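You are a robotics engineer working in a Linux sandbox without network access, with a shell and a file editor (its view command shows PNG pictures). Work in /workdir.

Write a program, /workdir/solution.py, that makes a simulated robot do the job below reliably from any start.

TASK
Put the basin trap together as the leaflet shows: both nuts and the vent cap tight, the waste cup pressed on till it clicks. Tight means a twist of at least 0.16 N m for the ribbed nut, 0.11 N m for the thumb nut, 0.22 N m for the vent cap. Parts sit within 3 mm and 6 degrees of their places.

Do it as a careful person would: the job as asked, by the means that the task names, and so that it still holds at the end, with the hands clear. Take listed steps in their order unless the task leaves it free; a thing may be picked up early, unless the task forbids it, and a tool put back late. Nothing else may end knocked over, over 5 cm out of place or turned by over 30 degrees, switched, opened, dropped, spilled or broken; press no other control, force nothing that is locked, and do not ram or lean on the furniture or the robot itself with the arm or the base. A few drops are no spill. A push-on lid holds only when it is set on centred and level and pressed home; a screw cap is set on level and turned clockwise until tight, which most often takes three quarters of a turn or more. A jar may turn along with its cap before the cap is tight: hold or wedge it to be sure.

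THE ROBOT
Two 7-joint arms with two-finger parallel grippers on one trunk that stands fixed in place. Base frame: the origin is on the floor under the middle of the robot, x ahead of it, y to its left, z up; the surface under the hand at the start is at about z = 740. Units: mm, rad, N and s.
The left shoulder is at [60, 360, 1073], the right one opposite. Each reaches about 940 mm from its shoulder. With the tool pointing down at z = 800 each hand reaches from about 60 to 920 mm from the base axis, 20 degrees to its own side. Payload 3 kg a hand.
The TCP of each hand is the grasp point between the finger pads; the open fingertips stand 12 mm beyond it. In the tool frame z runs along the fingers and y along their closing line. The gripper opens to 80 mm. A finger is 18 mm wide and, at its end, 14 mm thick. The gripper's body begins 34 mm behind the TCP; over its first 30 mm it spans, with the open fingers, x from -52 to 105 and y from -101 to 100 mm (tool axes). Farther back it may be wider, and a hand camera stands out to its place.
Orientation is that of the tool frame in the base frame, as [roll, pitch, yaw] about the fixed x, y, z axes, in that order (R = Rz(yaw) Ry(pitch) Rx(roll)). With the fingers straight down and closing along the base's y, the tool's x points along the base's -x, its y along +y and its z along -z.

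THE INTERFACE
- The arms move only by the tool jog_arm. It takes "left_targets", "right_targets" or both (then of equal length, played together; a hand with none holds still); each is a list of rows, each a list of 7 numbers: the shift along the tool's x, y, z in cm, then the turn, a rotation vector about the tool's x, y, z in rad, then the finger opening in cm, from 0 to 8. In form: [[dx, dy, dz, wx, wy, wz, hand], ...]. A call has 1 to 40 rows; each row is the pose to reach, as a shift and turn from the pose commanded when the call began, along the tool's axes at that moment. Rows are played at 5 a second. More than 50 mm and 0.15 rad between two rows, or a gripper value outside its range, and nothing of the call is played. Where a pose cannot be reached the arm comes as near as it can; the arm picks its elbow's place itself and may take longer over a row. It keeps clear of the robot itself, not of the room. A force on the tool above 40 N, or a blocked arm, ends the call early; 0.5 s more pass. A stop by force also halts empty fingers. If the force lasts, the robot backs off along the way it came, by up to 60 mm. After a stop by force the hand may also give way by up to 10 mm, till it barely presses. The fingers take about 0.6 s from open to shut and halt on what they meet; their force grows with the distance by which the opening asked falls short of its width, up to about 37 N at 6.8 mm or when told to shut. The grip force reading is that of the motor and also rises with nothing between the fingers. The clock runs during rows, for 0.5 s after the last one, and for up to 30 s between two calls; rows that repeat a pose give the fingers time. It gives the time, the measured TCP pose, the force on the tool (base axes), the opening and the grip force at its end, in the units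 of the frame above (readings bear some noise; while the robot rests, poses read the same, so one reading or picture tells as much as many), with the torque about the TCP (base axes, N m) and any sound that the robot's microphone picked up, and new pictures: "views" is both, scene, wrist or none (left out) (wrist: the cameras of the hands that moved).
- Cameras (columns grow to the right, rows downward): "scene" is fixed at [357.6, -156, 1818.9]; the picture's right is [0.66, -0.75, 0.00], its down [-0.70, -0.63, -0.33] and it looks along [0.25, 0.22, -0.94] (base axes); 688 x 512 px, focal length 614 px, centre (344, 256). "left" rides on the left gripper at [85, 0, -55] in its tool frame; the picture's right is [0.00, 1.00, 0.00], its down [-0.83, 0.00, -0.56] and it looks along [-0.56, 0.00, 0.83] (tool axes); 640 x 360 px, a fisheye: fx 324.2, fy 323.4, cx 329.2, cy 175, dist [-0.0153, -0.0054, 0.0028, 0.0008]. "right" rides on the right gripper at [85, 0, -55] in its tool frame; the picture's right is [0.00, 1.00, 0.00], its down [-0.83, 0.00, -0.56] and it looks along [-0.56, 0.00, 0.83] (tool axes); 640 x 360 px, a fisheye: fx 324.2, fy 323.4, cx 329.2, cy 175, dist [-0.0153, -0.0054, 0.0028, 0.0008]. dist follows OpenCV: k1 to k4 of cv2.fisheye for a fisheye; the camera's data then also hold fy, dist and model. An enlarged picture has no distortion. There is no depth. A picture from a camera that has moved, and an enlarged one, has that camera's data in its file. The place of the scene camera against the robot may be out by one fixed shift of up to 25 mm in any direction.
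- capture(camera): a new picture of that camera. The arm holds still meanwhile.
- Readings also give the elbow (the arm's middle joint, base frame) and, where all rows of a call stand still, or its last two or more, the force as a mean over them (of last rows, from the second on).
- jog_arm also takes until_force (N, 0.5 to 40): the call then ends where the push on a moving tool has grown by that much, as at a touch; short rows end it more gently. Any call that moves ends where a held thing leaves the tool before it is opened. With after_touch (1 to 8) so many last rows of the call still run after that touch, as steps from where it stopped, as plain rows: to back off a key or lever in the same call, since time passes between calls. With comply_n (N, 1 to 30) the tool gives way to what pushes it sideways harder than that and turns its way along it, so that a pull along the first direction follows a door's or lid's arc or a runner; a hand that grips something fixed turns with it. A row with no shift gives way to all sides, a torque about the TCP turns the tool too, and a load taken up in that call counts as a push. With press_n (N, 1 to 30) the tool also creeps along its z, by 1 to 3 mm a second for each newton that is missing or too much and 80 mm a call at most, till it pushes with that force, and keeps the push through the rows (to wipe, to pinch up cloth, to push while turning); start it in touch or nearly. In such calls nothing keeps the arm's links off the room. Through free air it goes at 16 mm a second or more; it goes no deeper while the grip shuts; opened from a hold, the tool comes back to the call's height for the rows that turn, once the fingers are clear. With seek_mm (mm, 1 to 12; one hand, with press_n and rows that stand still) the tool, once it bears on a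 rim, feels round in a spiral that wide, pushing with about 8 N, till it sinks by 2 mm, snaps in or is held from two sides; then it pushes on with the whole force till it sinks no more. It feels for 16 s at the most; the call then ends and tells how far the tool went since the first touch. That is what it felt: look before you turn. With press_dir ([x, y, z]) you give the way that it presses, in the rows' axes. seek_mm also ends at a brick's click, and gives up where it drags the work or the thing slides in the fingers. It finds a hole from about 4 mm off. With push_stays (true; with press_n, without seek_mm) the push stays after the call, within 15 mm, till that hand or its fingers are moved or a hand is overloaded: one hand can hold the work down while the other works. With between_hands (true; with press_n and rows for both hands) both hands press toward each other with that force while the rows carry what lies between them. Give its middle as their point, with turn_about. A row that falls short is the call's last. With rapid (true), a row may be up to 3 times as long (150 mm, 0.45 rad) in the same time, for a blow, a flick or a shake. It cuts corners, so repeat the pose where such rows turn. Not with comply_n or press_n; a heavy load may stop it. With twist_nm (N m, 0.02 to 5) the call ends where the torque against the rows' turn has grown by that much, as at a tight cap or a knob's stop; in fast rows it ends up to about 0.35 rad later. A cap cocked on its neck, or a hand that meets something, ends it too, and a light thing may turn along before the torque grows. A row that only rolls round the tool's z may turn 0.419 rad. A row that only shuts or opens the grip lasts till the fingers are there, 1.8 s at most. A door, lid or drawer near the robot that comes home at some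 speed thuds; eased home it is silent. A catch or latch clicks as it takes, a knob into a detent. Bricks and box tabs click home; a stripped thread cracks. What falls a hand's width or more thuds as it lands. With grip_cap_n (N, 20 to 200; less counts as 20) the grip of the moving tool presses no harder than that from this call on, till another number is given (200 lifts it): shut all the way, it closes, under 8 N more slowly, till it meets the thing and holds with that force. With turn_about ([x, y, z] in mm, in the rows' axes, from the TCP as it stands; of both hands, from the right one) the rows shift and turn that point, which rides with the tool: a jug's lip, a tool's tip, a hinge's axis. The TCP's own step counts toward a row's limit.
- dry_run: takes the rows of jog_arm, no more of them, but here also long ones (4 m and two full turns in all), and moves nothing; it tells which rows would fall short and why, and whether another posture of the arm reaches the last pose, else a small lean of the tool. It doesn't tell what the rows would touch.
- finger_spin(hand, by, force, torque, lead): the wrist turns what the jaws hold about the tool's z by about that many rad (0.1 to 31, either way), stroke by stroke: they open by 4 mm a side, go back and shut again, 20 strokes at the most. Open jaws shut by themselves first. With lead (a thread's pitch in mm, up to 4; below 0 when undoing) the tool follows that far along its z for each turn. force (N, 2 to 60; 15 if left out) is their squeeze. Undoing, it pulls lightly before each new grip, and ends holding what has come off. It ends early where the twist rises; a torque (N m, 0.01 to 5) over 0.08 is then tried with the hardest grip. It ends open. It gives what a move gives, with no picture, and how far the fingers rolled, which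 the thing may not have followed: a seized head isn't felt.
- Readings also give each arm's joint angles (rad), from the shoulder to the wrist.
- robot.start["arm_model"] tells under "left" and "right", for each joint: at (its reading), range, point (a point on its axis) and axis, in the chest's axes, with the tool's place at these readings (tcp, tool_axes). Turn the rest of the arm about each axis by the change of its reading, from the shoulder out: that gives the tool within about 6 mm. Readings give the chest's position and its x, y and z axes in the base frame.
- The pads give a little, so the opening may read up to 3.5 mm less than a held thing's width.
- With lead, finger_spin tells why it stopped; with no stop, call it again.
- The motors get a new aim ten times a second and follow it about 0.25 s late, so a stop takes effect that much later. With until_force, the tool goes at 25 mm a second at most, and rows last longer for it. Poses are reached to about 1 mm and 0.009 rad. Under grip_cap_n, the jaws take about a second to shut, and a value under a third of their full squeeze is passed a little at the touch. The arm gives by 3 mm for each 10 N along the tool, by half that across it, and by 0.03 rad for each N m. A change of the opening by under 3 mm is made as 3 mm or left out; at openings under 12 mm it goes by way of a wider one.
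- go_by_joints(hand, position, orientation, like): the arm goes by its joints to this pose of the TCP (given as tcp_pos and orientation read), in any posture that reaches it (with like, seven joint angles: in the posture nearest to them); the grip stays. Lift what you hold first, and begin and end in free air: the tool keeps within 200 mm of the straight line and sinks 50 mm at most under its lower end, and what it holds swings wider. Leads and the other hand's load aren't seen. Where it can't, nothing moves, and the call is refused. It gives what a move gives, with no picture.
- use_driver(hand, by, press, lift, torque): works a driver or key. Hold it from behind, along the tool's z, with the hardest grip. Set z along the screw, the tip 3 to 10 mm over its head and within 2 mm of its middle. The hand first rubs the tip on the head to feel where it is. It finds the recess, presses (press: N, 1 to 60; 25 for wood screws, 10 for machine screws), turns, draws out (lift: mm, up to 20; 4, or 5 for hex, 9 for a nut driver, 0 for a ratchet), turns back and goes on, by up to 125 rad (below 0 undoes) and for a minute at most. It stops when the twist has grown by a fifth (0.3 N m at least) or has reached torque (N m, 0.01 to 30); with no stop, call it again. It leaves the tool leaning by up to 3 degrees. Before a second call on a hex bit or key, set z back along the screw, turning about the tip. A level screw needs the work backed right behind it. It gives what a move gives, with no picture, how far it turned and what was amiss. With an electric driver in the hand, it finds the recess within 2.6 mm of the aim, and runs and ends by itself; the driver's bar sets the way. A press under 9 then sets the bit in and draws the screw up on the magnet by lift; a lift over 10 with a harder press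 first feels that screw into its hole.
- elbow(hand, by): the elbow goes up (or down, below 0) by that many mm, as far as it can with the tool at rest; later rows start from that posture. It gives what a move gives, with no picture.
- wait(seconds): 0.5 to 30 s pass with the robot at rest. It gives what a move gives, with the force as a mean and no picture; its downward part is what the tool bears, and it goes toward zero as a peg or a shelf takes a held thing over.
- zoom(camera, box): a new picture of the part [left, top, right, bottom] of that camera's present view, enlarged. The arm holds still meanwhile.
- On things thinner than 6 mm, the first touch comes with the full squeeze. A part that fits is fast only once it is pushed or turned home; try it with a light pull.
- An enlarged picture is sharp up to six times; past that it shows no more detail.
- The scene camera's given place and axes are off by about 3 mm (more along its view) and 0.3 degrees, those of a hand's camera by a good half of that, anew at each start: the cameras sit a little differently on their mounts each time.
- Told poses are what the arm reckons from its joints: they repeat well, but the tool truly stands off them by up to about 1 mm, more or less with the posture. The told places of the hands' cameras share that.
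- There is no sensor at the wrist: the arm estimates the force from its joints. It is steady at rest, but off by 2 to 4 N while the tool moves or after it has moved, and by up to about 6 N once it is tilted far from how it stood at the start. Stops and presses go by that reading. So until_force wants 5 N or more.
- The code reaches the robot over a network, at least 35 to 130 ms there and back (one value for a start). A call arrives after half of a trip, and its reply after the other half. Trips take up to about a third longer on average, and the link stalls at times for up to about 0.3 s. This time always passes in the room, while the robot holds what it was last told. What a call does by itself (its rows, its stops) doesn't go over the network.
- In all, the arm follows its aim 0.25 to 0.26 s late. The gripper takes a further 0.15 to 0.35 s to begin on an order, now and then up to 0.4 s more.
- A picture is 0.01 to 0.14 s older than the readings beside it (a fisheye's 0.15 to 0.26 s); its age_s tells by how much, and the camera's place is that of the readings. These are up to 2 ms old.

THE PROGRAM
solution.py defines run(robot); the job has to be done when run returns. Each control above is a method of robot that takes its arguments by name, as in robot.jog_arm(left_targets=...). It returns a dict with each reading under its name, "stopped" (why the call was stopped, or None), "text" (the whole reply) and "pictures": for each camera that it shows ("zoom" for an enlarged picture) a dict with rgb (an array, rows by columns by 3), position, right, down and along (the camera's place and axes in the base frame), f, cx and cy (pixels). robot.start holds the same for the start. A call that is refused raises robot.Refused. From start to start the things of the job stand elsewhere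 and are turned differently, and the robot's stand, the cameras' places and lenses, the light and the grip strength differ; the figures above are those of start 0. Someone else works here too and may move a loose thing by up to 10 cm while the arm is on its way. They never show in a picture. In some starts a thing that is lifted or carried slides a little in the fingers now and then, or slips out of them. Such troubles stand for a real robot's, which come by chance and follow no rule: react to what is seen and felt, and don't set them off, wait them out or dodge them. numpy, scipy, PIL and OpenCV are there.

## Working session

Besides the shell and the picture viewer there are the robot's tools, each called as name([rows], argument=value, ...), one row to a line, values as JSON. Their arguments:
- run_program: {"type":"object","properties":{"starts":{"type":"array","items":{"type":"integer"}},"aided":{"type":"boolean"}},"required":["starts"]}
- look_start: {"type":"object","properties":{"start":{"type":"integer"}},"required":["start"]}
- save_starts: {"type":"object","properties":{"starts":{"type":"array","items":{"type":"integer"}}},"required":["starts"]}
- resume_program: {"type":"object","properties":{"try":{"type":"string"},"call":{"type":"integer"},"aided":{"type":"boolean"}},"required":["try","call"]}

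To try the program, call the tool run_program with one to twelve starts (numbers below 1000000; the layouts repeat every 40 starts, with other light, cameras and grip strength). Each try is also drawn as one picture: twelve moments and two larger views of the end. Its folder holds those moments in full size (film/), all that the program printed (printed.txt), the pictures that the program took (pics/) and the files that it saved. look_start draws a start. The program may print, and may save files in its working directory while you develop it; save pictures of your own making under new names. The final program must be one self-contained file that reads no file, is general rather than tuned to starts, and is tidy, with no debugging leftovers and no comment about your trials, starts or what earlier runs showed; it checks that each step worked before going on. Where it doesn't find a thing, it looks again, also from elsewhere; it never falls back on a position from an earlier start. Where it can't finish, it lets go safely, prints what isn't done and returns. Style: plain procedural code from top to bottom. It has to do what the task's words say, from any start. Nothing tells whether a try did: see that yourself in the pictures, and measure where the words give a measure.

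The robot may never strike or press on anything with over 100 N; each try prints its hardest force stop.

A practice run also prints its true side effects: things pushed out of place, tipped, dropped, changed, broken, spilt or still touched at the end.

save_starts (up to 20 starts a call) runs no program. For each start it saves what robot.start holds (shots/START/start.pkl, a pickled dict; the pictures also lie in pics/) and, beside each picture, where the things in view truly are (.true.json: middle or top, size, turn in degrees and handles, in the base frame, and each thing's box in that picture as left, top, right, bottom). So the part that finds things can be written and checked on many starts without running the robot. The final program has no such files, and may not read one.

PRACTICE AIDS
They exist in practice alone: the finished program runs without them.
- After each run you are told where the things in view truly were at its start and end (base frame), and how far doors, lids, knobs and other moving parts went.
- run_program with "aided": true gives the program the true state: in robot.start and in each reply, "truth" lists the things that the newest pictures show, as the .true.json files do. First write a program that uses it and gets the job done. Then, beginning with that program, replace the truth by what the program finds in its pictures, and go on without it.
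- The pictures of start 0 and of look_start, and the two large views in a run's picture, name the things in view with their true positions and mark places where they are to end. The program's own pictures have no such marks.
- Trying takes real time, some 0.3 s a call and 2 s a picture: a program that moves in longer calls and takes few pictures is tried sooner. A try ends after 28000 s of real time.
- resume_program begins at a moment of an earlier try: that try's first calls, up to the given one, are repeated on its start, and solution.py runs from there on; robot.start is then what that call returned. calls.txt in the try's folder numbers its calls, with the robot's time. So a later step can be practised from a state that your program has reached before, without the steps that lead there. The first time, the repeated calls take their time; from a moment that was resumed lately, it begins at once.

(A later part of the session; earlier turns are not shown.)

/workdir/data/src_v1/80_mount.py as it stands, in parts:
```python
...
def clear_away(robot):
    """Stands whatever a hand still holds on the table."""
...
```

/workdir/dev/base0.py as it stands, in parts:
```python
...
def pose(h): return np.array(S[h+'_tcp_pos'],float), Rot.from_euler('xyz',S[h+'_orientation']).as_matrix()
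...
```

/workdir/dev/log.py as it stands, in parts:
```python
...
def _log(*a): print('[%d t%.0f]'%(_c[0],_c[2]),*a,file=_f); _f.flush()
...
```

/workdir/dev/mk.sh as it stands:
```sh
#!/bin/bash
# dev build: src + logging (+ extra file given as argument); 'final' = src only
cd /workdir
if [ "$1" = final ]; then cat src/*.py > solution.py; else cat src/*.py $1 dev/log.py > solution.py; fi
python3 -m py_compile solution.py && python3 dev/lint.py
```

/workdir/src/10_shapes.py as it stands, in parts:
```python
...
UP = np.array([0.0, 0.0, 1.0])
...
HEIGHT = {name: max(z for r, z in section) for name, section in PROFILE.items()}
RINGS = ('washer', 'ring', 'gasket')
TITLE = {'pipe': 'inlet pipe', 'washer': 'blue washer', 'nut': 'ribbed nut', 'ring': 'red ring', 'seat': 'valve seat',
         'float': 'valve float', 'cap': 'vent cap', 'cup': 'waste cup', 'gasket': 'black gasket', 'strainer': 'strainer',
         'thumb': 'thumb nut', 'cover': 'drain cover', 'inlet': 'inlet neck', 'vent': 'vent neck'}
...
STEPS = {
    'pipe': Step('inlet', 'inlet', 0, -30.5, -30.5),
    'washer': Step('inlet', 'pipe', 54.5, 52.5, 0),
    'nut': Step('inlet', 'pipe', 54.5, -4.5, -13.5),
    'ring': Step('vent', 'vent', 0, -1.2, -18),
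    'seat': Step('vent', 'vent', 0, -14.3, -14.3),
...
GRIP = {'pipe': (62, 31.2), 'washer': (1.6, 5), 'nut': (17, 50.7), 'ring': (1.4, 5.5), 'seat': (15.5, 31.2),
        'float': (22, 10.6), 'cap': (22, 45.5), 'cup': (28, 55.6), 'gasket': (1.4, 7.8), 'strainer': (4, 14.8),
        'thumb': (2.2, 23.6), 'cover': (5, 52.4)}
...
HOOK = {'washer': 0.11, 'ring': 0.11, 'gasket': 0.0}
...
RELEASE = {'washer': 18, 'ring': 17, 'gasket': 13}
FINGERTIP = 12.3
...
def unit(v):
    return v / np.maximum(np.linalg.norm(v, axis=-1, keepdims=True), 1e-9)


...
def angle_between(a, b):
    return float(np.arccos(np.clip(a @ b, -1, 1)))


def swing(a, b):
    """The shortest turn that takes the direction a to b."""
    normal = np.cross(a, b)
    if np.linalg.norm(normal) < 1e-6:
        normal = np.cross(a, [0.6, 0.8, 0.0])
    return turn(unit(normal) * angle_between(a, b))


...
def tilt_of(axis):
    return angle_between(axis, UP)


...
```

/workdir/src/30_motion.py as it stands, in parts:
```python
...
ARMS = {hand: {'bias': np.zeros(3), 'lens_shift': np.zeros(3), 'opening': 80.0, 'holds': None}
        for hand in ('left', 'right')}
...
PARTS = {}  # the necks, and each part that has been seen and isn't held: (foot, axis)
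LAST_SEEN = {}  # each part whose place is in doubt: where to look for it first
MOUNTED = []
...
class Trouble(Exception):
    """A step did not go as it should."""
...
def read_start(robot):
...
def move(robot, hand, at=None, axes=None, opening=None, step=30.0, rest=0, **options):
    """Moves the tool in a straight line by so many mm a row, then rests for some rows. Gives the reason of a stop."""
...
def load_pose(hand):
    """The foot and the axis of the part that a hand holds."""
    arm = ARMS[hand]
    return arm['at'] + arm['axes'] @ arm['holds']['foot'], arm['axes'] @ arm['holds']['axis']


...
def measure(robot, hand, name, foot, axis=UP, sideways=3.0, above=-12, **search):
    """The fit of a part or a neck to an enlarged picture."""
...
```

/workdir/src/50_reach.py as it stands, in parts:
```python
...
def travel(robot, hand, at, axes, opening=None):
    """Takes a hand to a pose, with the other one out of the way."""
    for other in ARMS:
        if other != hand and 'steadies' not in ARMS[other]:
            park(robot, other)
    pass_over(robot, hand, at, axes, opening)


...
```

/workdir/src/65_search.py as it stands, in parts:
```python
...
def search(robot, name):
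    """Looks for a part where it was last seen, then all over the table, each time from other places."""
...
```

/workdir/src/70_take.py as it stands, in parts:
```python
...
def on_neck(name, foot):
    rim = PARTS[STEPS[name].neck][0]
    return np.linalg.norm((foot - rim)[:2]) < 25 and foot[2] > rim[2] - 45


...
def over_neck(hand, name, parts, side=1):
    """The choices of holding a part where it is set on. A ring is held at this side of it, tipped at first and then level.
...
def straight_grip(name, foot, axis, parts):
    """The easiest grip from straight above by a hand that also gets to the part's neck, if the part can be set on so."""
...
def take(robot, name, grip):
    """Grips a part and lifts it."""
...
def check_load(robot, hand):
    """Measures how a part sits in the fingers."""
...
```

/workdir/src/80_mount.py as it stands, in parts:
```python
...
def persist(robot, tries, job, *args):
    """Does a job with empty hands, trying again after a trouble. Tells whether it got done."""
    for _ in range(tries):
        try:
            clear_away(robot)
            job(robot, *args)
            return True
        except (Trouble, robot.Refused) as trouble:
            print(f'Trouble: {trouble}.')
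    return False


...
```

```bash
cd /workdir
cat > dev/x_ring.py <<'EOF'


VARIANTS = {  # grip tip, descent beyond set_on, share of the hook kept, pull toward the fingers, sink in the back turn
    'A': (1.6, 2, 0.25, 0.5, 0.5),
    'B': (1.6, 0.3, 0.25, 0.5, 0.3),
    'C': (1.6, 5, 0.6, 0.5, 0.5),
    'D': (1.6, 5, 1.0, 0.5, 0.5),
    'E': (0.5, 2, 0.25, 0.5, 0.5),
    'F': (1.6, 0.3, 0.6, 0.0, 0.3),
}
VAR = ['A']


def peek(robot, hand, name, tag):
    robot.capture(camera=hand)
    t = _T.get(name)
    _log('PEEK', VAR[0], tag, (t[1]['centre'], t[1]['tilt']) if t and t[0] == _c[0] else None)


def set_on(robot, hand, name):
    _, deeper, keep, pull, sink = VARIANTS[VAR[0]] if name in RINGS else VARIANTS['A']
    arm, step, hook = ARMS[hand], STEPS[name], HOOK.get(name, 0)
    rim, guide = PARTS[step.neck][0], PARTS[step.guide][0]
    aim = np.r_[guide[:2], rim[2] + step.clear]
    axes = max(over_neck(hand, name, PARTS, -np.sign(arm['holds']['foot'][1])), key=lambda pose: pose.ease).axes
    far = unit(axes @ arm['holds']['foot'] * [1, 1, 0]) * (hook > 0)
    wanted = unit(UP + far * hook)
    axes = swing(axes @ arm['holds']['axis'], wanted) @ axes
    travel(robot, hand, aim + UP * 40 - axes @ arm['holds']['foot'], axes)
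    for nudge in ((0, 0, 0), (0, 0, 0), (1.2, 0, 0), (-1.2, 0, 0), (0, 1.2, 0), (0, -1.2, 0)):
        check_load(robot, hand)
        if angle_between(load_pose(hand)[1], wanted) > 0.04:
            axes = swing(load_pose(hand)[1], wanted) @ arm['axes']
            if tilt_of(-axes[:, 2]) > 0.35:
                raise Trouble(f'the {TITLE[name]} has tipped in the fingers')
            move(robot, hand, aim + UP * 40 - axes @ arm['holds']['foot'], axes, rest=3)
        fit = measure(robot, hand, step.guide, guide, depth=0.3, above=HEIGHT[step.guide] - 25)
        if fit.share > 0.65:
            aim[:2] = fit.foot[:2]
        at = aim + axes @ (nudge - arm['holds']['foot'])
        move(robot, hand, at + UP * (3 + 20 * hook) + 2 * far, axes, step=10, rest=2)
        if hook:
            move(robot, hand, at + UP * 0.3 + 2 * far, axes, step=2, rest=1)
            move(robot, hand, at + UP * 0.3 - pull * far, axes, rest=1)
        move(robot, hand, at + UP * (step.set_on - step.clear - deeper) - pull * far, axes, step=4, until_force=6)
        if load_pose(hand)[0][2] < rim[2] + step.set_on + 1.8:
            break
        move(robot, hand, at + UP * 40, axes, step=10, rest=3)
    else:
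        raise Trouble(f'the {TITLE[name]} does not go on')
    if hook:
        back, tip = swing(wanted, unit(UP + far * hook * keep)), arm['at'] + axes[:, 2] * FINGERTIP + 3 * far
        move(robot, hand, tip + back @ (arm['at'] - tip) - UP * sink, back @ axes, rest=1)
        peek(robot, hand, name, 'held')
    let_go(robot, hand, 35)
    PARTS[name] = np.r_[aim[:2], rim[2] + step.set_on], UP


def let_go(robot, hand, rise):
    arm = ARMS[hand]
    holds, arm['holds'] = arm['holds'], None
    at, axes, name = arm['at'], arm['axes'], holds and holds['name']
    move(robot, hand, at, axes, RELEASE.get(name, arm['width'] + 13), rest=6)
    if name in RINGS and at[2] > 880:
        peek(robot, hand, name, 'open')
    move(robot, hand, at + UP * rise, axes, step=8)


def unmount(robot, name):
    if name in MOUNTED:
        MOUNTED.remove(name)
    if name in LAST_SEEN:
        search(robot, name)
    if on_neck(name, PARTS[name][0]):
        grip = straight_grip(name, *PARTS[name], PARTS)
        if not grip:
            raise Trouble('no grip')
        take(robot, name, grip)
        move(robot, grip.hand, ARMS[grip.hand]['at'] + UP * 35, step=10)
        clear_away(robot)


def run(robot):
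    read_start(robot)
    k = int(abs(robot.start['left_tcp_pos'][0]) * 10)
    if (persist(robot, 3, survey) and all(persist(robot, 3, calibrate, hand) for hand in ARMS)
            and persist(robot, 3, measure_necks)):
        for cycle in range(18):
            if not persist(robot, 4, mount, 'pipe'):
                break
            VAR[0] = list(VARIANTS)[(k + cycle) % len(VARIANTS)]
            GRIP['washer'] = VARIANTS[VAR[0]][0], 5
            _log('VARIANT', VAR[0])
            if not persist(robot, 5, mount, 'washer'):
                break
            GRIP['washer'] = 1.6, 5
            if not (persist(robot, 3, unmount, 'pipe') and persist(robot, 3, unmount, 'washer')):
                break
        print('cycles', cycle)
EOF
sed -i "s/print(f'Trouble: {trouble}.')/print(f'Trouble: {trouble}.')/" src/80_mount.py
dev/mk.sh dev/x_ring.py; grep -c . data/shift1.txt; grep -E "NO " data/shift1.txt; grep -E "^3 " data/shift1.txt
```

```text
unused: []
longest line 124
99
3 [  0. 100.] [591.  21.]: [push] [thumb NO WAY [662.  -4. 740.]] (holder left 6) 18s
3 [-50.  50.] [541. -29.]: [push] [thumb NO WAY [612. -54. 740.]] (holder left 6) 15s
3 [-100.  100.] [491.  21.]: [push] [thumb NO WAY [562.  -4. 740.]] (holder left 6) 11s
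3 [  0. 100.] [591.  21.]: [push] [thumb NO WAY [662.  -4. 740.]] (holder left 6) 18s
3 [-50.  50.] [541. -29.]: [push] [thumb NO WAY [612. -54. 740.]] (holder left 6) 15s
3 [-100.  100.] [491.  21.]: [push] [thumb NO WAY [562.  -4. 740.]] (holder left 6) 11s
```

run_program(starts=[164,166,168,171,172,174,175,176,179,201], aided=true)

```text
start 164: the program ran to its end; ended at 1379 s after 739 calls; force stops 2, the hardest at 40 N; side effects: none; picture: runs/044_start164/film.png
truly, at the start (base frame, mm): inlet pipe middle [706.0, 130.0, 782.0], turned -123.0 degrees; blue washer middle [740.0, 213.0, 761.0], turned -70.0 degrees; red ring middle [659.0, 438.0, 759.0], turned -70.0 degrees; valve seat middle [611.0, -194.0, 752.0], turned 180.0 degrees; valve float middle [558.0, -59.0, 756.0], turned 3.0 degrees; black gasket middle [714.0, 286.0, 760.0], turned -70.0 degrees; strainer middle [685.0, 366.0, 762.0], turned -70.0 degrees; drain cover middle [748.0, -412.0, 751.0], turned 162.0 degrees; ribbed nut middle [491.0, -75.0, 753.0], turned 37.0 degrees; vent cap middle [684.0, -222.0, 761.0], turned 8.0 degrees; waste cup middle [503.0, 132.0, 774.0], turned -60.0 degrees; thumb nut middle [612.0, -482.0, 746.0], turned -58.0 degrees
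truly, at the end (base frame, mm): inlet pipe middle [539.0, 21.0, 782.0], turned -133.0 degrees; blue washer middle [539.0, 21.0, 744.0], turned -73.0 degrees; red ring middle [659.0, 438.0, 759.0], turned -70.0 degrees; valve seat middle [611.0, -194.0, 752.0], turned 180.0 degrees; valve float middle [558.0, -59.0, 756.0], turned 3.0 degrees; black gasket middle [714.0, 286.0, 760.0], turned -70.0 degrees; strainer middle [685.0, 366.0, 762.0], turned -70.0 degrees; drain cover middle [748.0, -412.0, 751.0], turned 162.0 degrees; ribbed nut middle [491.0, -75.0, 753.0], turned 37.0 degrees; vent cap middle [684.0, -222.0, 761.0], turned 8.0 degrees; waste cup middle [503.0, 132.0, 774.0], turned -60.0 degrees; thumb nut middle [612.0, -482.0, 746.0], turned -58.0 degrees; ribbed board middle [700.0, 324.0, 748.0], turned -70.0 degrees
Trouble: the blue washer is not where it should be.
Trouble: the blue washer is not where it should be.
Trouble: the blue washer is not where it should be.
Trouble: the blue washer is not where it should be.
Trouble: the blue washer is not to be seen.
Trouble: the blue washer is not to be seen.
cycles 8

start 166: the program ran to its end; ended at 838 s after 305 calls; force stops 0; side effects: trap washer on the floor; picture: runs/044_start166/film.png
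truly, at the start (base frame, mm): inlet pipe middle [502.0, 172.0, 782.0], turned 30.0 degrees; blue washer middle [709.0, 171.0, 761.0], turned -99.0 degrees; red ring middle [748.0, 408.0, 759.0], turned -99.0 degrees; valve seat middle [793.0, -298.0, 752.0], turned 85.0 degrees; valve float middle [593.0, -209.0, 756.0], turned 88.0 degrees; black gasket middle [722.0, 248.0, 760.0], turned -99.0 degrees; strainer middle [735.0, 332.0, 762.0], turned -99.0 degrees; drain cover middle [779.0, -95.0, 751.0], turned -153.0 degrees; ribbed nut middle [574.0, 251.0, 753.0], turned 46.0 degrees; vent cap middle [609.0, -138.0, 761.0], turned 1.0 degrees; waste cup middle [593.0, 446.0, 774.0], turned -40.0 degrees; thumb nut middle [461.0, -71.0, 746.0], turned -75.0 degrees; ribbed board middle [728.0, 288.0, 748.0], turned -99.0 degrees
truly, at the end (base frame, mm): inlet pipe middle [640.0, 65.0, 877.0], turned 29.0 degrees; red ring middle [748.0, 408.0, 759.0], turned -99.0 degrees; valve seat middle [793.0, -298.0, 752.0], turned 85.0 degrees; valve float middle [593.0, -209.0, 756.0], turned 88.0 degrees; black gasket middle [722.0, 248.0, 760.0], turned -99.0 degrees; strainer middle [735.0, 332.0, 762.0], turned -99.0 degrees; drain cover middle [779.0, -95.0, 751.0], turned -153.0 degrees; ribbed nut middle [574.0, 251.0, 753.0], turned 46.0 degrees; vent cap middle [609.0, -138.0, 761.0], turned 1.0 degrees; waste cup middle [593.0, 446.0, 774.0], turned -40.0 degrees; thumb nut middle [461.0, -71.0, 746.0], turned -75.0 degrees; leaflet middle [945.0, -35.0, 873.0], turned -86.0 degrees
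Trouble: the blue washer is not where it should be.
Trouble: the blue washer is not to be seen.
Trouble: the blue washer is not to be seen.
Trouble: the blue washer is not to be seen.
Trouble: the blue washer is not to be seen.
cycles 1

start 168: the program ran to its end; ended at 2995 s after 1502 calls; force stops 1, the hardest at 40 N; side effects: none; picture: runs/044_start168/film.png
truly, at the start (base frame, mm): inlet pipe middle [588.0, 406.0, 782.0], turned 39.0 degrees; blue washer middle [716.0, 156.0, 761.0], turned -108.0 degrees; red ring middle [791.0, 384.0, 759.0], turned -108.0 degrees; valve seat middle [826.0, -232.0, 752.0], turned -39.0 degrees; valve float middle [836.0, -119.0, 756.0], turned 28.0 degrees; black gasket middle [740.0, 230.0, 760.0], turned -108.0 degrees; strainer middle [767.0, 311.0, 762.0], turned -108.0 degrees; drain cover middle [666.0, -409.0, 751.0], turned 4.0 degrees; ribbed nut middle [620.0, 167.0, 753.0], turned 85.0 degrees; vent cap middle [645.0, -269.0, 761.0], turned -11.0 degrees; waste cup middle [851.0, 483.0, 774.0], turned 48.0 degrees; thumb nut middle [612.0, -175.0, 746.0], turned 123.0 degrees; ribbed board middle [753.0, 268.0, 748.0], turned -108.0 degrees
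truly, at the end (base frame, mm): inlet pipe middle [540.0, 20.0, 782.0], turned -68.0 degrees; blue washer middle [540.0, -70.0, 744.0], turned 116.0 degrees; red ring middle [791.0, 384.0, 759.0], turned -108.0 degrees; valve seat middle [826.0, -232.0, 752.0], turned -39.0 degrees; valve float middle [836.0, -119.0, 756.0], turned 28.0 degrees; black gasket middle [741.0, 230.0, 760.0], turned -108.0 degrees; strainer middle [767.0, 311.0, 762.0], turned -108.0 degrees; drain cover middle [666.0, -409.0, 751.0], turned 4.0 degrees; ribbed nut middle [620.0, 167.0, 753.0], turned 85.0 degrees; vent cap middle [645.0, -269.0, 761.0], turned -11.0 degrees; waste cup middle [851.0, 483.0, 774.0], turned 48.0 degrees; thumb nut middle [612.0, -175.0, 746.0], turned 123.0 degrees; ribbed board middle [753.0, 269.0, 748.0], turned -108.0 degrees; leaflet middle [977.0, 14.0, 873.0], turned -87.0 degrees
Trouble: the blue washer is not where it should be.
Trouble: the blue washer is not where it should be.
Trouble: the blue washer is not where it should be.
Trouble: the blue washer is not where it should be.
Trouble: the blue washer is not where it should be.
Trouble: the blue washer is not where it should be.
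Trouble: the inlet pipe slipped out of the fingers.
Trouble: the blue washer slipped out of the fingers.
Trouble: the blue washer slipped out of the fingers.
Trouble: the blue washer is not where it should be.
Trouble: the blue washer is not where it should be.
Trouble: the blue washer is not where it should be.
Trouble: the blue washer is not where it should be.
cycles 17

start 171: the program ran to its end; ended at 1918 s after 949 calls; force stops 0; side effects: none; picture: runs/044_start171/film.png
truly, at the start (base frame, mm): inlet pipe middle [477.0, 97.0, 782.0], turned 162.0 degrees; blue washer middle [642.0, 287.0, 761.0], turned -81.0 degrees; red ring middle [606.0, 524.0, 759.0], turned -81.0 degrees; valve seat middle [586.0, -154.0, 752.0], turned -58.0 degrees; valve float middle [475.0, -352.0, 756.0], turned -26.0 degrees; black gasket middle [630.0, 364.0, 760.0], turned -81.0 degrees; strainer middle [617.0, 448.0, 762.0], turned -81.0 degrees; drain cover middle [420.0, -106.0, 751.0], turned -7.0 degrees; ribbed nut middle [817.0, 461.0, 753.0], turned 84.0 degrees; vent cap middle [538.0, -76.0, 761.0], turned -173.0 degrees; waste cup middle [469.0, 467.0, 774.0], turned -5.0 degrees; thumb nut middle [526.0, -230.0, 746.0], turned 77.0 degrees; leaflet middle [837.0, -59.0, 873.0], turned -92.0 degrees; ribbed board middle [624.0, 404.0, 748.0], turned -81.0 degrees
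truly, at the end (base frame, mm): inlet pipe middle [589.0, 115.0, 877.0], turned 110.0 degrees; red ring middle [606.0, 524.0, 759.0], turned -81.0 degrees; valve seat middle [586.0, -154.0, 752.0], turned -58.0 degrees; valve float middle [475.0, -352.0, 756.0], turned -26.0 degrees; black gasket middle [630.0, 364.0, 760.0], turned -81.0 degrees; strainer middle [617.0, 448.0, 762.0], turned -81.0 degrees; drain cover middle [420.0, -106.0, 751.0], turned -7.0 degrees; ribbed nut middle [817.0, 461.0, 753.0], turned 84.0 degrees; vent cap middle [538.0, -76.0, 761.0], turned -173.0 degrees; waste cup middle [469.0, 467.0, 774.0], turned -5.0 degrees; thumb nut middle [526.0, -230.0, 746.0], turned 77.0 degrees; leaflet middle [837.0, -59.0, 873.0], turned -92.0 degrees
Trouble: the blue washer is not where it should be.
Trouble: the blue washer is not where it should be.
Trouble: the blue washer is not where it should be.
Trouble: the blue washer is not where it should be.
Trouble: the blue washer is not where it should be.
Trouble: the blue washer is not where it should be.
Trouble: the blue washer is not to be seen.
Trouble: the blue washer is not to be seen.
Trouble: the blue washer is not to be seen.
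Trouble: the blue washer is not to be seen.
cycles 10

start 172: the program ran to its end; ended at 3052 s after 1536 calls; force stops 1, the hardest at 40 N; side effects: none; picture: runs/044_start172/film.png
truly, at the start (base frame, mm): inlet pipe middle [521.0, -25.0, 782.0], turned 121.0 degrees; blue washer middle [654.0, 140.0, 761.0], turned -86.0 degrees; red ring middle [637.0, 379.0, 759.0], turned -86.0 degrees; valve seat middle [449.0, -80.0, 752.0], turned -162.0 degrees; valve float middle [729.0, -264.0, 756.0], turned -144.0 degrees; black gasket middle [648.0, 217.0, 760.0], turned -86.0 degrees; strainer middle [642.0, 302.0, 762.0], turned -86.0 degrees; drain cover middle [581.0, -211.0, 751.0], turned 99.0 degrees; ribbed nut middle [759.0, 428.0, 753.0], turned 140.0 degrees; vent cap middle [524.0, -392.0, 761.0], turned 99.0 degrees; waste cup middle [473.0, 147.0, 774.0], turned 28.0 degrees; thumb nut middle [731.0, -117.0, 746.0], turned 66.0 degrees; ribbed board middle [646.0, 257.0, 748.0], turned -86.0 degrees; leaflet middle [918.0, -190.0, 873.0], turned -91.0 degrees
truly, at the end (base frame, mm): inlet pipe middle [480.0, 19.0, 782.0], turned -135.0 degrees; blue washer middle [510.0, -70.0, 744.0], turned -14.0 degrees; red ring middle [637.0, 379.0, 759.0], turned -86.0 degrees; valve seat middle [453.0, -150.0, 752.0], turned -160.0 degrees; valve float middle [729.0, -264.0, 756.0], turned -144.0 degrees; black gasket middle [648.0, 217.0, 760.0], turned -86.0 degrees; strainer middle [642.0, 302.0, 762.0], turned -86.0 degrees; drain cover middle [581.0, -211.0, 751.0], turned 99.0 degrees; ribbed nut middle [759.0, 428.0, 753.0], turned 140.0 degrees; vent cap middle [524.0, -392.0, 761.0], turned 99.0 degrees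; waste cup middle [473.0, 147.0, 774.0], turned 28.0 degrees; thumb nut middle [731.0, -117.0, 746.0], turned 66.0 degrees; ribbed board middle [646.0, 257.0, 748.0], turned -86.0 degrees; leaflet middle [918.0, -190.0, 873.0], turned -91.0 degrees
Trouble: the blue washer is not where it should be.
Trouble: the blue washer is not where it should be.
Trouble: the blue washer is not where it should be.
Trouble: the inlet pipe slipped out of the fingers.
Trouble: the inlet pipe slipped out of the fingers.
Trouble: the blue washer slipped out of the fingers.
Trouble: the blue washer is not where it should be.
Trouble: the blue washer is not where it should be.
Trouble: the blue washer is not where it should be.
Trouble: the blue washer is not where it should be.
Trouble: the blue washer is not where it should be.
Trouble: the blue washer slipped out of the fingers.
Trouble: the inlet pipe slipped out of the fingers.
cycles 17

start 174: the program ran to its end; ended at 1281 s after 563 calls; force stops 0; side effects: trap washer on the floor; picture: runs/044_start174/film.png
truly, at the start (base frame, mm): inlet pipe middle [783.0, 16.0, 782.0], turned -119.0 degrees; blue washer middle [622.0, 153.0, 761.0], turned -91.0 degrees; red ring middle [625.0, 393.0, 759.0], turned -91.0 degrees; valve seat middle [682.0, -226.0, 752.0], turned -90.0 degrees; valve float middle [594.0, -218.0, 756.0], turned 57.0 degrees; black gasket middle [623.0, 231.0, 760.0], turned -91.0 degrees; strainer middle [624.0, 316.0, 762.0], turned -91.0 degrees; drain cover middle [524.0, -252.0, 751.0], turned -128.0 degrees; ribbed nut middle [512.0, 49.0, 753.0], turned -116.0 degrees; vent cap middle [756.0, -110.0, 761.0], turned -157.0 degrees; waste cup middle [496.0, 187.0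, 774.0], turned 40.0 degrees; thumb nut middle [511.0, -136.0, 746.0], turned 25.0 degrees; ribbed board middle [623.0, 271.0, 748.0], turned -91.0 degrees
truly, at the end (base frame, mm): inlet pipe middle [639.0, 15.0, 877.0], turned 117.0 degrees; red ring middle [625.0, 393.0, 759.0], turned -91.0 degrees; valve seat middle [682.0, -226.0, 752.0], turned -90.0 degrees; valve float middle [594.0, -218.0, 756.0], turned 57.0 degrees; black gasket middle [623.0, 231.0, 760.0], turned -91.0 degrees; strainer middle [624.0, 316.0, 762.0], turned -91.0 degrees; drain cover middle [524.0, -252.0, 751.0], turned -128.0 degrees; ribbed nut middle [512.0, 49.0, 753.0], turned -116.0 degrees; vent cap middle [756.0, -110.0, 761.0], turned -157.0 degrees; waste cup middle [496.0, 187.0, 774.0], turned 40.0 degrees; thumb nut middle [511.0, -136.0, 746.0], turned 25.0 degrees
Trouble: the inlet pipe is not where it should be.
Trouble: the inlet pipe slipped out of the fingers.
Trouble: the blue washer is not to be seen.
Trouble: the blue washer is not to be seen.
Trouble: the blue washer is not to be seen.
Trouble: the blue washer is not to be seen.
Trouble: the blue washer is not to be seen.
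cycles 4

start 175: the program ran to its end; ended at 483 s after 245 calls; force stops 0; side effects: none; picture: runs/044_start175/film.png
truly, at the start (base frame, mm): inlet pipe middle [536.0, 406.0, 782.0], turned 146.0 degrees; blue washer middle [758.0, 216.0, 761.0], turned -110.0 degrees; red ring middle [841.0, 441.0, 759.0], turned -110.0 degrees; valve seat middle [738.0, -76.0, 752.0], turned -27.0 degrees; valve float middle [601.0, 7.0, 756.0], turned -18.0 degrees; black gasket middle [785.0, 289.0, 760.0], turned -110.0 degrees; strainer middle [814.0, 369.0, 762.0], turned -110.0 degrees; drain cover middle [590.0, -300.0, 751.0], turned -15.0 degrees; ribbed nut middle [561.0, 231.0, 753.0], turned 27.0 degrees; vent cap middle [506.0, 45.0, 761.0], turned 55.0 degrees; waste cup middle [672.0, 366.0, 774.0], turned -91.0 degrees; thumb nut middle [609.0, -103.0, 746.0], turned 124.0 degrees
truly, at the end (base frame, mm): inlet pipe middle [689.0, 115.0, 877.0], turned 137.0 degrees; blue washer middle [689.0, 115.0, 915.0], turned -173.0 degrees; red ring middle [841.0, 441.0, 759.0], turned -110.0 degrees; valve seat middle [738.0, -76.0, 752.0], turned -27.0 degrees; valve float middle [601.0, 7.0, 756.0], turned -18.0 degrees; black gasket middle [785.0, 289.0, 760.0], turned -110.0 degrees; strainer middle [814.0, 369.0, 762.0], turned -110.0 degrees; drain cover middle [590.0, -300.0, 751.0], turned -15.0 degrees; ribbed nut middle [561.0, 231.0, 753.0], turned 27.0 degrees; vent cap middle [503.0, 41.0, 761.0], turned 58.0 degrees; waste cup middle [672.0, 366.0, 774.0], turned -91.0 degrees; thumb nut middle [609.0, -103.0, 746.0], turned 124.0 degrees; ribbed board middle [798.0, 326.0, 748.0], turned -110.0 degrees; leaflet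 middle [1026.0, 99.0, 873.0], turned -80.0 degrees
Trouble: the blue washer is not where it should be.
Trouble: the blue washer is not where it should be.
Trouble: the blue washer is not where it should be.
Trouble: the blue washer is not where it should be.
Trouble: the blue washer is not where it should be.
cycles 1

start 176: the program ran to its end; ended at 877 s after 357 calls; force stops 0; side effects: trap washer on the floor; picture: runs/044_start176/film.png
truly, at the start (base frame, mm): inlet pipe middle [453.0, 185.0, 782.0], turned 116.0 degrees; blue washer middle [693.0, 236.0, 761.0], turned -70.0 degrees; red ring middle [609.0, 461.0, 759.0], turned -70.0 degrees; valve seat middle [398.0, -8.0, 752.0], turned 66.0 degrees; valve float middle [681.0, 121.0, 756.0], turned -127.0 degrees; black gasket middle [666.0, 309.0, 760.0], turned -70.0 degrees; strainer middle [636.0, 389.0, 762.0], turned -70.0 degrees; drain cover middle [694.0, -82.0, 751.0], turned 46.0 degrees; ribbed nut middle [646.0, 575.0, 753.0], turned 126.0 degrees; vent cap middle [415.0, -231.0, 761.0], turned -137.0 degrees; waste cup middle [474.0, 59.0, 774.0], turned -175.0 degrees; thumb nut middle [474.0, 282.0, 746.0], turned -155.0 degrees; ribbed board middle [652.0, 347.0, 748.0], turned -70.0 degrees; leaflet middle [928.0, 51.0, 873.0], turned -86.0 degrees
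truly, at the end (base frame, mm): inlet pipe middle [590.0, 115.0, 877.0], turned 117.0 degrees; red ring middle [609.0, 461.0, 759.0], turned -70.0 degrees; valve seat middle [398.0, -8.0, 752.0], turned 66.0 degrees; valve float middle [681.0, 121.0, 756.0], turned -127.0 degrees; black gasket middle [666.0, 309.0, 760.0], turned -70.0 degrees; strainer middle [636.0, 389.0, 762.0], turned -70.0 degrees; drain cover middle [694.0, -82.0, 751.0], turned 46.0 degrees; ribbed nut middle [646.0, 575.0, 753.0], turned 126.0 degrees; vent cap middle [415.0, -231.0, 761.0], turned -137.0 degrees; waste cup middle [472.0, 58.0, 774.0], turned -175.0 degrees; thumb nut middle [474.0, 282.0, 746.0], turned -155.0 degrees; leaflet middle [928.0, 51.0, 873.0], turned -86.0 degrees
Trouble: the blue washer is not where it should be.
Trouble: the blue washer is not to be seen.
Trouble: the blue washer is not to be seen.
Trouble: the blue washer is not to be seen.
Trouble: the blue washer is not to be seen.
cycles 2

start 179: the program ran to its end; ended at 642 s after 341 calls; force stops 1, the hardest at 40 N; side effects: none; picture: runs/044_start179/film.png
truly, at the start (base frame, mm): inlet pipe middle [469.0, 356.0, 782.0], turned -16.0 degrees; blue washer middle [690.0, 320.0, 761.0], turned -89.0 degrees; red ring middle [683.0, 560.0, 759.0], turned -89.0 degrees; valve seat middle [494.0, 134.0, 752.0], turned 4.0 degrees; valve float middle [469.0, -187.0, 756.0], turned -13.0 degrees; black gasket middle [688.0, 398.0, 760.0], turned -89.0 degrees; strainer middle [685.0, 483.0, 762.0], turned -89.0 degrees; drain cover middle [514.0, -18.0, 751.0], turned -68.0 degrees; ribbed nut middle [581.0, 417.0, 753.0], turned -151.0 degrees; vent cap middle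 [573.0, -280.0, 761.0], turned -92.0 degrees; waste cup middle [547.0, 270.0, 774.0], turned -6.0 degrees; thumb nut middle [679.0, -98.0, 746.0], turned -67.0 degrees; ribbed board middle [687.0, 438.0, 748.0], turned -89.0 degrees; leaflet middle [883.0, 89.0, 873.0], turned -100.0 degrees
truly, at the end (base frame, mm): inlet pipe middle [571.0, 123.0, 756.0], turned 175.0 degrees; blue washer middle [481.0, 350.0, 744.0], turned -90.0 degrees; red ring middle [683.0, 560.0, 759.0], turned -89.0 degrees; valve seat middle [487.0, 133.0, 752.0], turned 4.0 degrees; valve float middle [469.0, -187.0, 756.0], turned -13.0 degrees; black gasket middle [688.0, 398.0, 760.0], turned -89.0 degrees; strainer middle [685.0, 483.0, 762.0], turned -89.0 degrees; drain cover middle [514.0, -18.0, 751.0], turned -68.0 degrees; ribbed nut middle [581.0, 417.0, 753.0], turned -151.0 degrees; vent cap middle [573.0, -280.0, 761.0], turned -92.0 degrees; waste cup middle [547.0, 270.0, 774.0], turned -6.0 degrees; thumb nut middle [679.0, -98.0, 746.0], turned -67.0 degrees; leaflet middle [883.0, 89.0, 873.0], turned -100.0 degrees; ribbed board middle [687.0, 438.0, 748.0], turned -89.0 degrees
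Trouble: the inlet pipe slipped out of the fingers.
Trouble: no hand gets at the inlet pipe.
Trouble: no hand gets at the inlet pipe.
Trouble: no hand gets at the inlet pipe.
cycles 4

start 201: the program ran to its end; ended at 1495 s after 679 calls; force stops 1, the hardest at 40 N; side effects: trap washer on the floor; picture: runs/044_start201/film.png
truly, at the start (base frame, mm): inlet pipe middle [417.0, 343.0, 782.0], turned 98.0 degrees; blue washer middle [631.0, 79.0, 761.0], turned -91.0 degrees; red ring middle [635.0, 319.0, 759.0], turned -91.0 degrees; valve seat middle [688.0, -69.0, 752.0], turned 99.0 degrees; valve float middle [497.0, -141.0, 756.0], turned 135.0 degrees; black gasket middle [632.0, 157.0, 760.0], turned -91.0 degrees; strainer middle [634.0, 242.0, 762.0], turned -91.0 degrees; drain cover middle [624.0, -471.0, 751.0], turned 79.0 degrees; ribbed nut middle [740.0, 191.0, 753.0], turned 164.0 degrees; vent cap middle [426.0, -264.0, 761.0], turned -51.0 degrees; waste cup middle [526.0, 279.0, 774.0], turned 92.0 degrees; thumb nut middle [472.0, -74.0, 746.0], turned 115.0 degrees; ribbed board middle [633.0, 197.0, 748.0], turned -91.0 degrees; leaflet middle [877.0, -194.0, 873.0], turned -81.0 degrees
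truly, at the end (base frame, mm): inlet pipe middle [590.0, -35.0, 877.0], turned -10.0 degrees; blue washer middle [-447.0, -532.0, 4.0], turned -12.0 degrees; red ring middle [635.0, 319.0, 759.0], turned -91.0 degrees; valve seat middle [688.0, -69.0, 752.0], turned 99.0 degrees; valve float middle [497.0, -141.0, 756.0], turned 135.0 degrees; black gasket middle [632.0, 157.0, 760.0], turned -91.0 degrees; strainer middle [634.0, 242.0, 762.0], turned -91.0 degrees; drain cover middle [624.0, -471.0, 751.0], turned 79.0 degrees; ribbed nut middle [740.0, 191.0, 753.0], turned 164.0 degrees; vent cap middle [426.0, -264.0, 761.0], turned -51.0 degrees; waste cup middle [526.0, 279.0, 774.0], turned 92.0 degrees; thumb nut middle [472.0, -74.0, 746.0], turned 115.0 degrees; leaflet middle [877.0, -194.0, 873.0], turned -81.0 degrees
Trouble: the inlet pipe slipped out of the fingers.
Trouble: the inlet pipe slipped out of the fingers.
Trouble: the blue washer is not where it should be.
Trouble: the blue washer is not to be seen.
Trouble: the blue washer is not to be seen.
Trouble: the blue washer is not to be seen.
Trouble: the blue washer is not to be seen.
cycles 6
```

```bash
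cd /workdir; ls; ls runs | tail -30
```

```text
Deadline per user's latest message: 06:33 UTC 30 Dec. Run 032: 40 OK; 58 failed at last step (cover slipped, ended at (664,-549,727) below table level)
Cover landing on edge can SINK into the table slab (centre z 724-738, creeps 1 mm/s) - seen twice (025, 032_58). Thumb on layout 18 rolls only ~1 rad/stroke -> needs >4 finger_spin calls.
dev/x_drop.py = drop-recovery harness (new API): dev/rs.sh TRY CALL < dev/x_drop.py, edit PLAN at top.
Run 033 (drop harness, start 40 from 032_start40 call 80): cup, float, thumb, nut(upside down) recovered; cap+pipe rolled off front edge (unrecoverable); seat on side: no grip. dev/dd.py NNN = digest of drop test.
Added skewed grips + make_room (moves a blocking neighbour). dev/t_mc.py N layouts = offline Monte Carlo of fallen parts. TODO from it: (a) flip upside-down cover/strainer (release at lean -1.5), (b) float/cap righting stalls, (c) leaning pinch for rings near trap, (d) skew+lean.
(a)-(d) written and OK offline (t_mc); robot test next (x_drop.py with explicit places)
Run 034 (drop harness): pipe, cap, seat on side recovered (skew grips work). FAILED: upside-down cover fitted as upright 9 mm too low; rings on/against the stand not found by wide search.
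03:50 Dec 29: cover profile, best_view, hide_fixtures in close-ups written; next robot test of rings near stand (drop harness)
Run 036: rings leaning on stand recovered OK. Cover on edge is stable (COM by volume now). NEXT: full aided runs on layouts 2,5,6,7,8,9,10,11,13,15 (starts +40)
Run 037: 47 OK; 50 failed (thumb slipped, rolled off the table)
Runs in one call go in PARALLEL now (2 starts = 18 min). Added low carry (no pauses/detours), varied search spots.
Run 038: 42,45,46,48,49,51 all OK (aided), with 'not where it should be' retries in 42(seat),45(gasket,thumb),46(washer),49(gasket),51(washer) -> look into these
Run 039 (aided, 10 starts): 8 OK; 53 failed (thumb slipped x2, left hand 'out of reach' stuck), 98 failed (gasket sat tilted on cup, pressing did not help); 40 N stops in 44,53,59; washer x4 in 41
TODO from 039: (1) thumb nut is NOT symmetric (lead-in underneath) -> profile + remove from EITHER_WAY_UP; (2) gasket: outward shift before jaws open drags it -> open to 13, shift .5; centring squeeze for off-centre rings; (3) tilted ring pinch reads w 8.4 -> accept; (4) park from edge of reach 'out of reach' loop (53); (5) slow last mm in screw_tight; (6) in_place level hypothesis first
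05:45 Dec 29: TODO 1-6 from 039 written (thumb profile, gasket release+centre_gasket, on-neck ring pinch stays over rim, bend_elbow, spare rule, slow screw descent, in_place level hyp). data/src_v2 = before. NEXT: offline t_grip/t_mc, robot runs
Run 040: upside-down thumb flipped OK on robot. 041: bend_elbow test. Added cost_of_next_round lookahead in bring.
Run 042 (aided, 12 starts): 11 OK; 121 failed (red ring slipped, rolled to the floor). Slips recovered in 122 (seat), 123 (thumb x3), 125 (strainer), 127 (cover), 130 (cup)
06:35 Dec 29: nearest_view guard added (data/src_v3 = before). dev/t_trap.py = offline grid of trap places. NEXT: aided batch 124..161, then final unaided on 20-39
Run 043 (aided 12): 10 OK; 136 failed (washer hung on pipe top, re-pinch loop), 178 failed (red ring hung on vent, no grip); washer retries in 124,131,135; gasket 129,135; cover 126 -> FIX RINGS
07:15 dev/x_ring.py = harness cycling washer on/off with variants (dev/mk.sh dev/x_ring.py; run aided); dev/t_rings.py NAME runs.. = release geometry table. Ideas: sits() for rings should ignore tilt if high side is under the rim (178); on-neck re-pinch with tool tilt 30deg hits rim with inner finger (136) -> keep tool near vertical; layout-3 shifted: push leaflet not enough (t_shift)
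__pycache__
data
dev
pics
runs
shots
solution.py
src
start0
042_start125
042_start127
042_start130
042_start133
042_start137
042_start138
042_start53
042_start98
043_start124
043_start126
043_start128
043_start129
043_start131
043_start132
043_start134
043_start135
043_start136
043_start139
043_start161
043_start178
044_start164
044_start166
044_start168
044_start171
044_start172
044_start174
044_start175
044_start176
044_start179
044_start201
```

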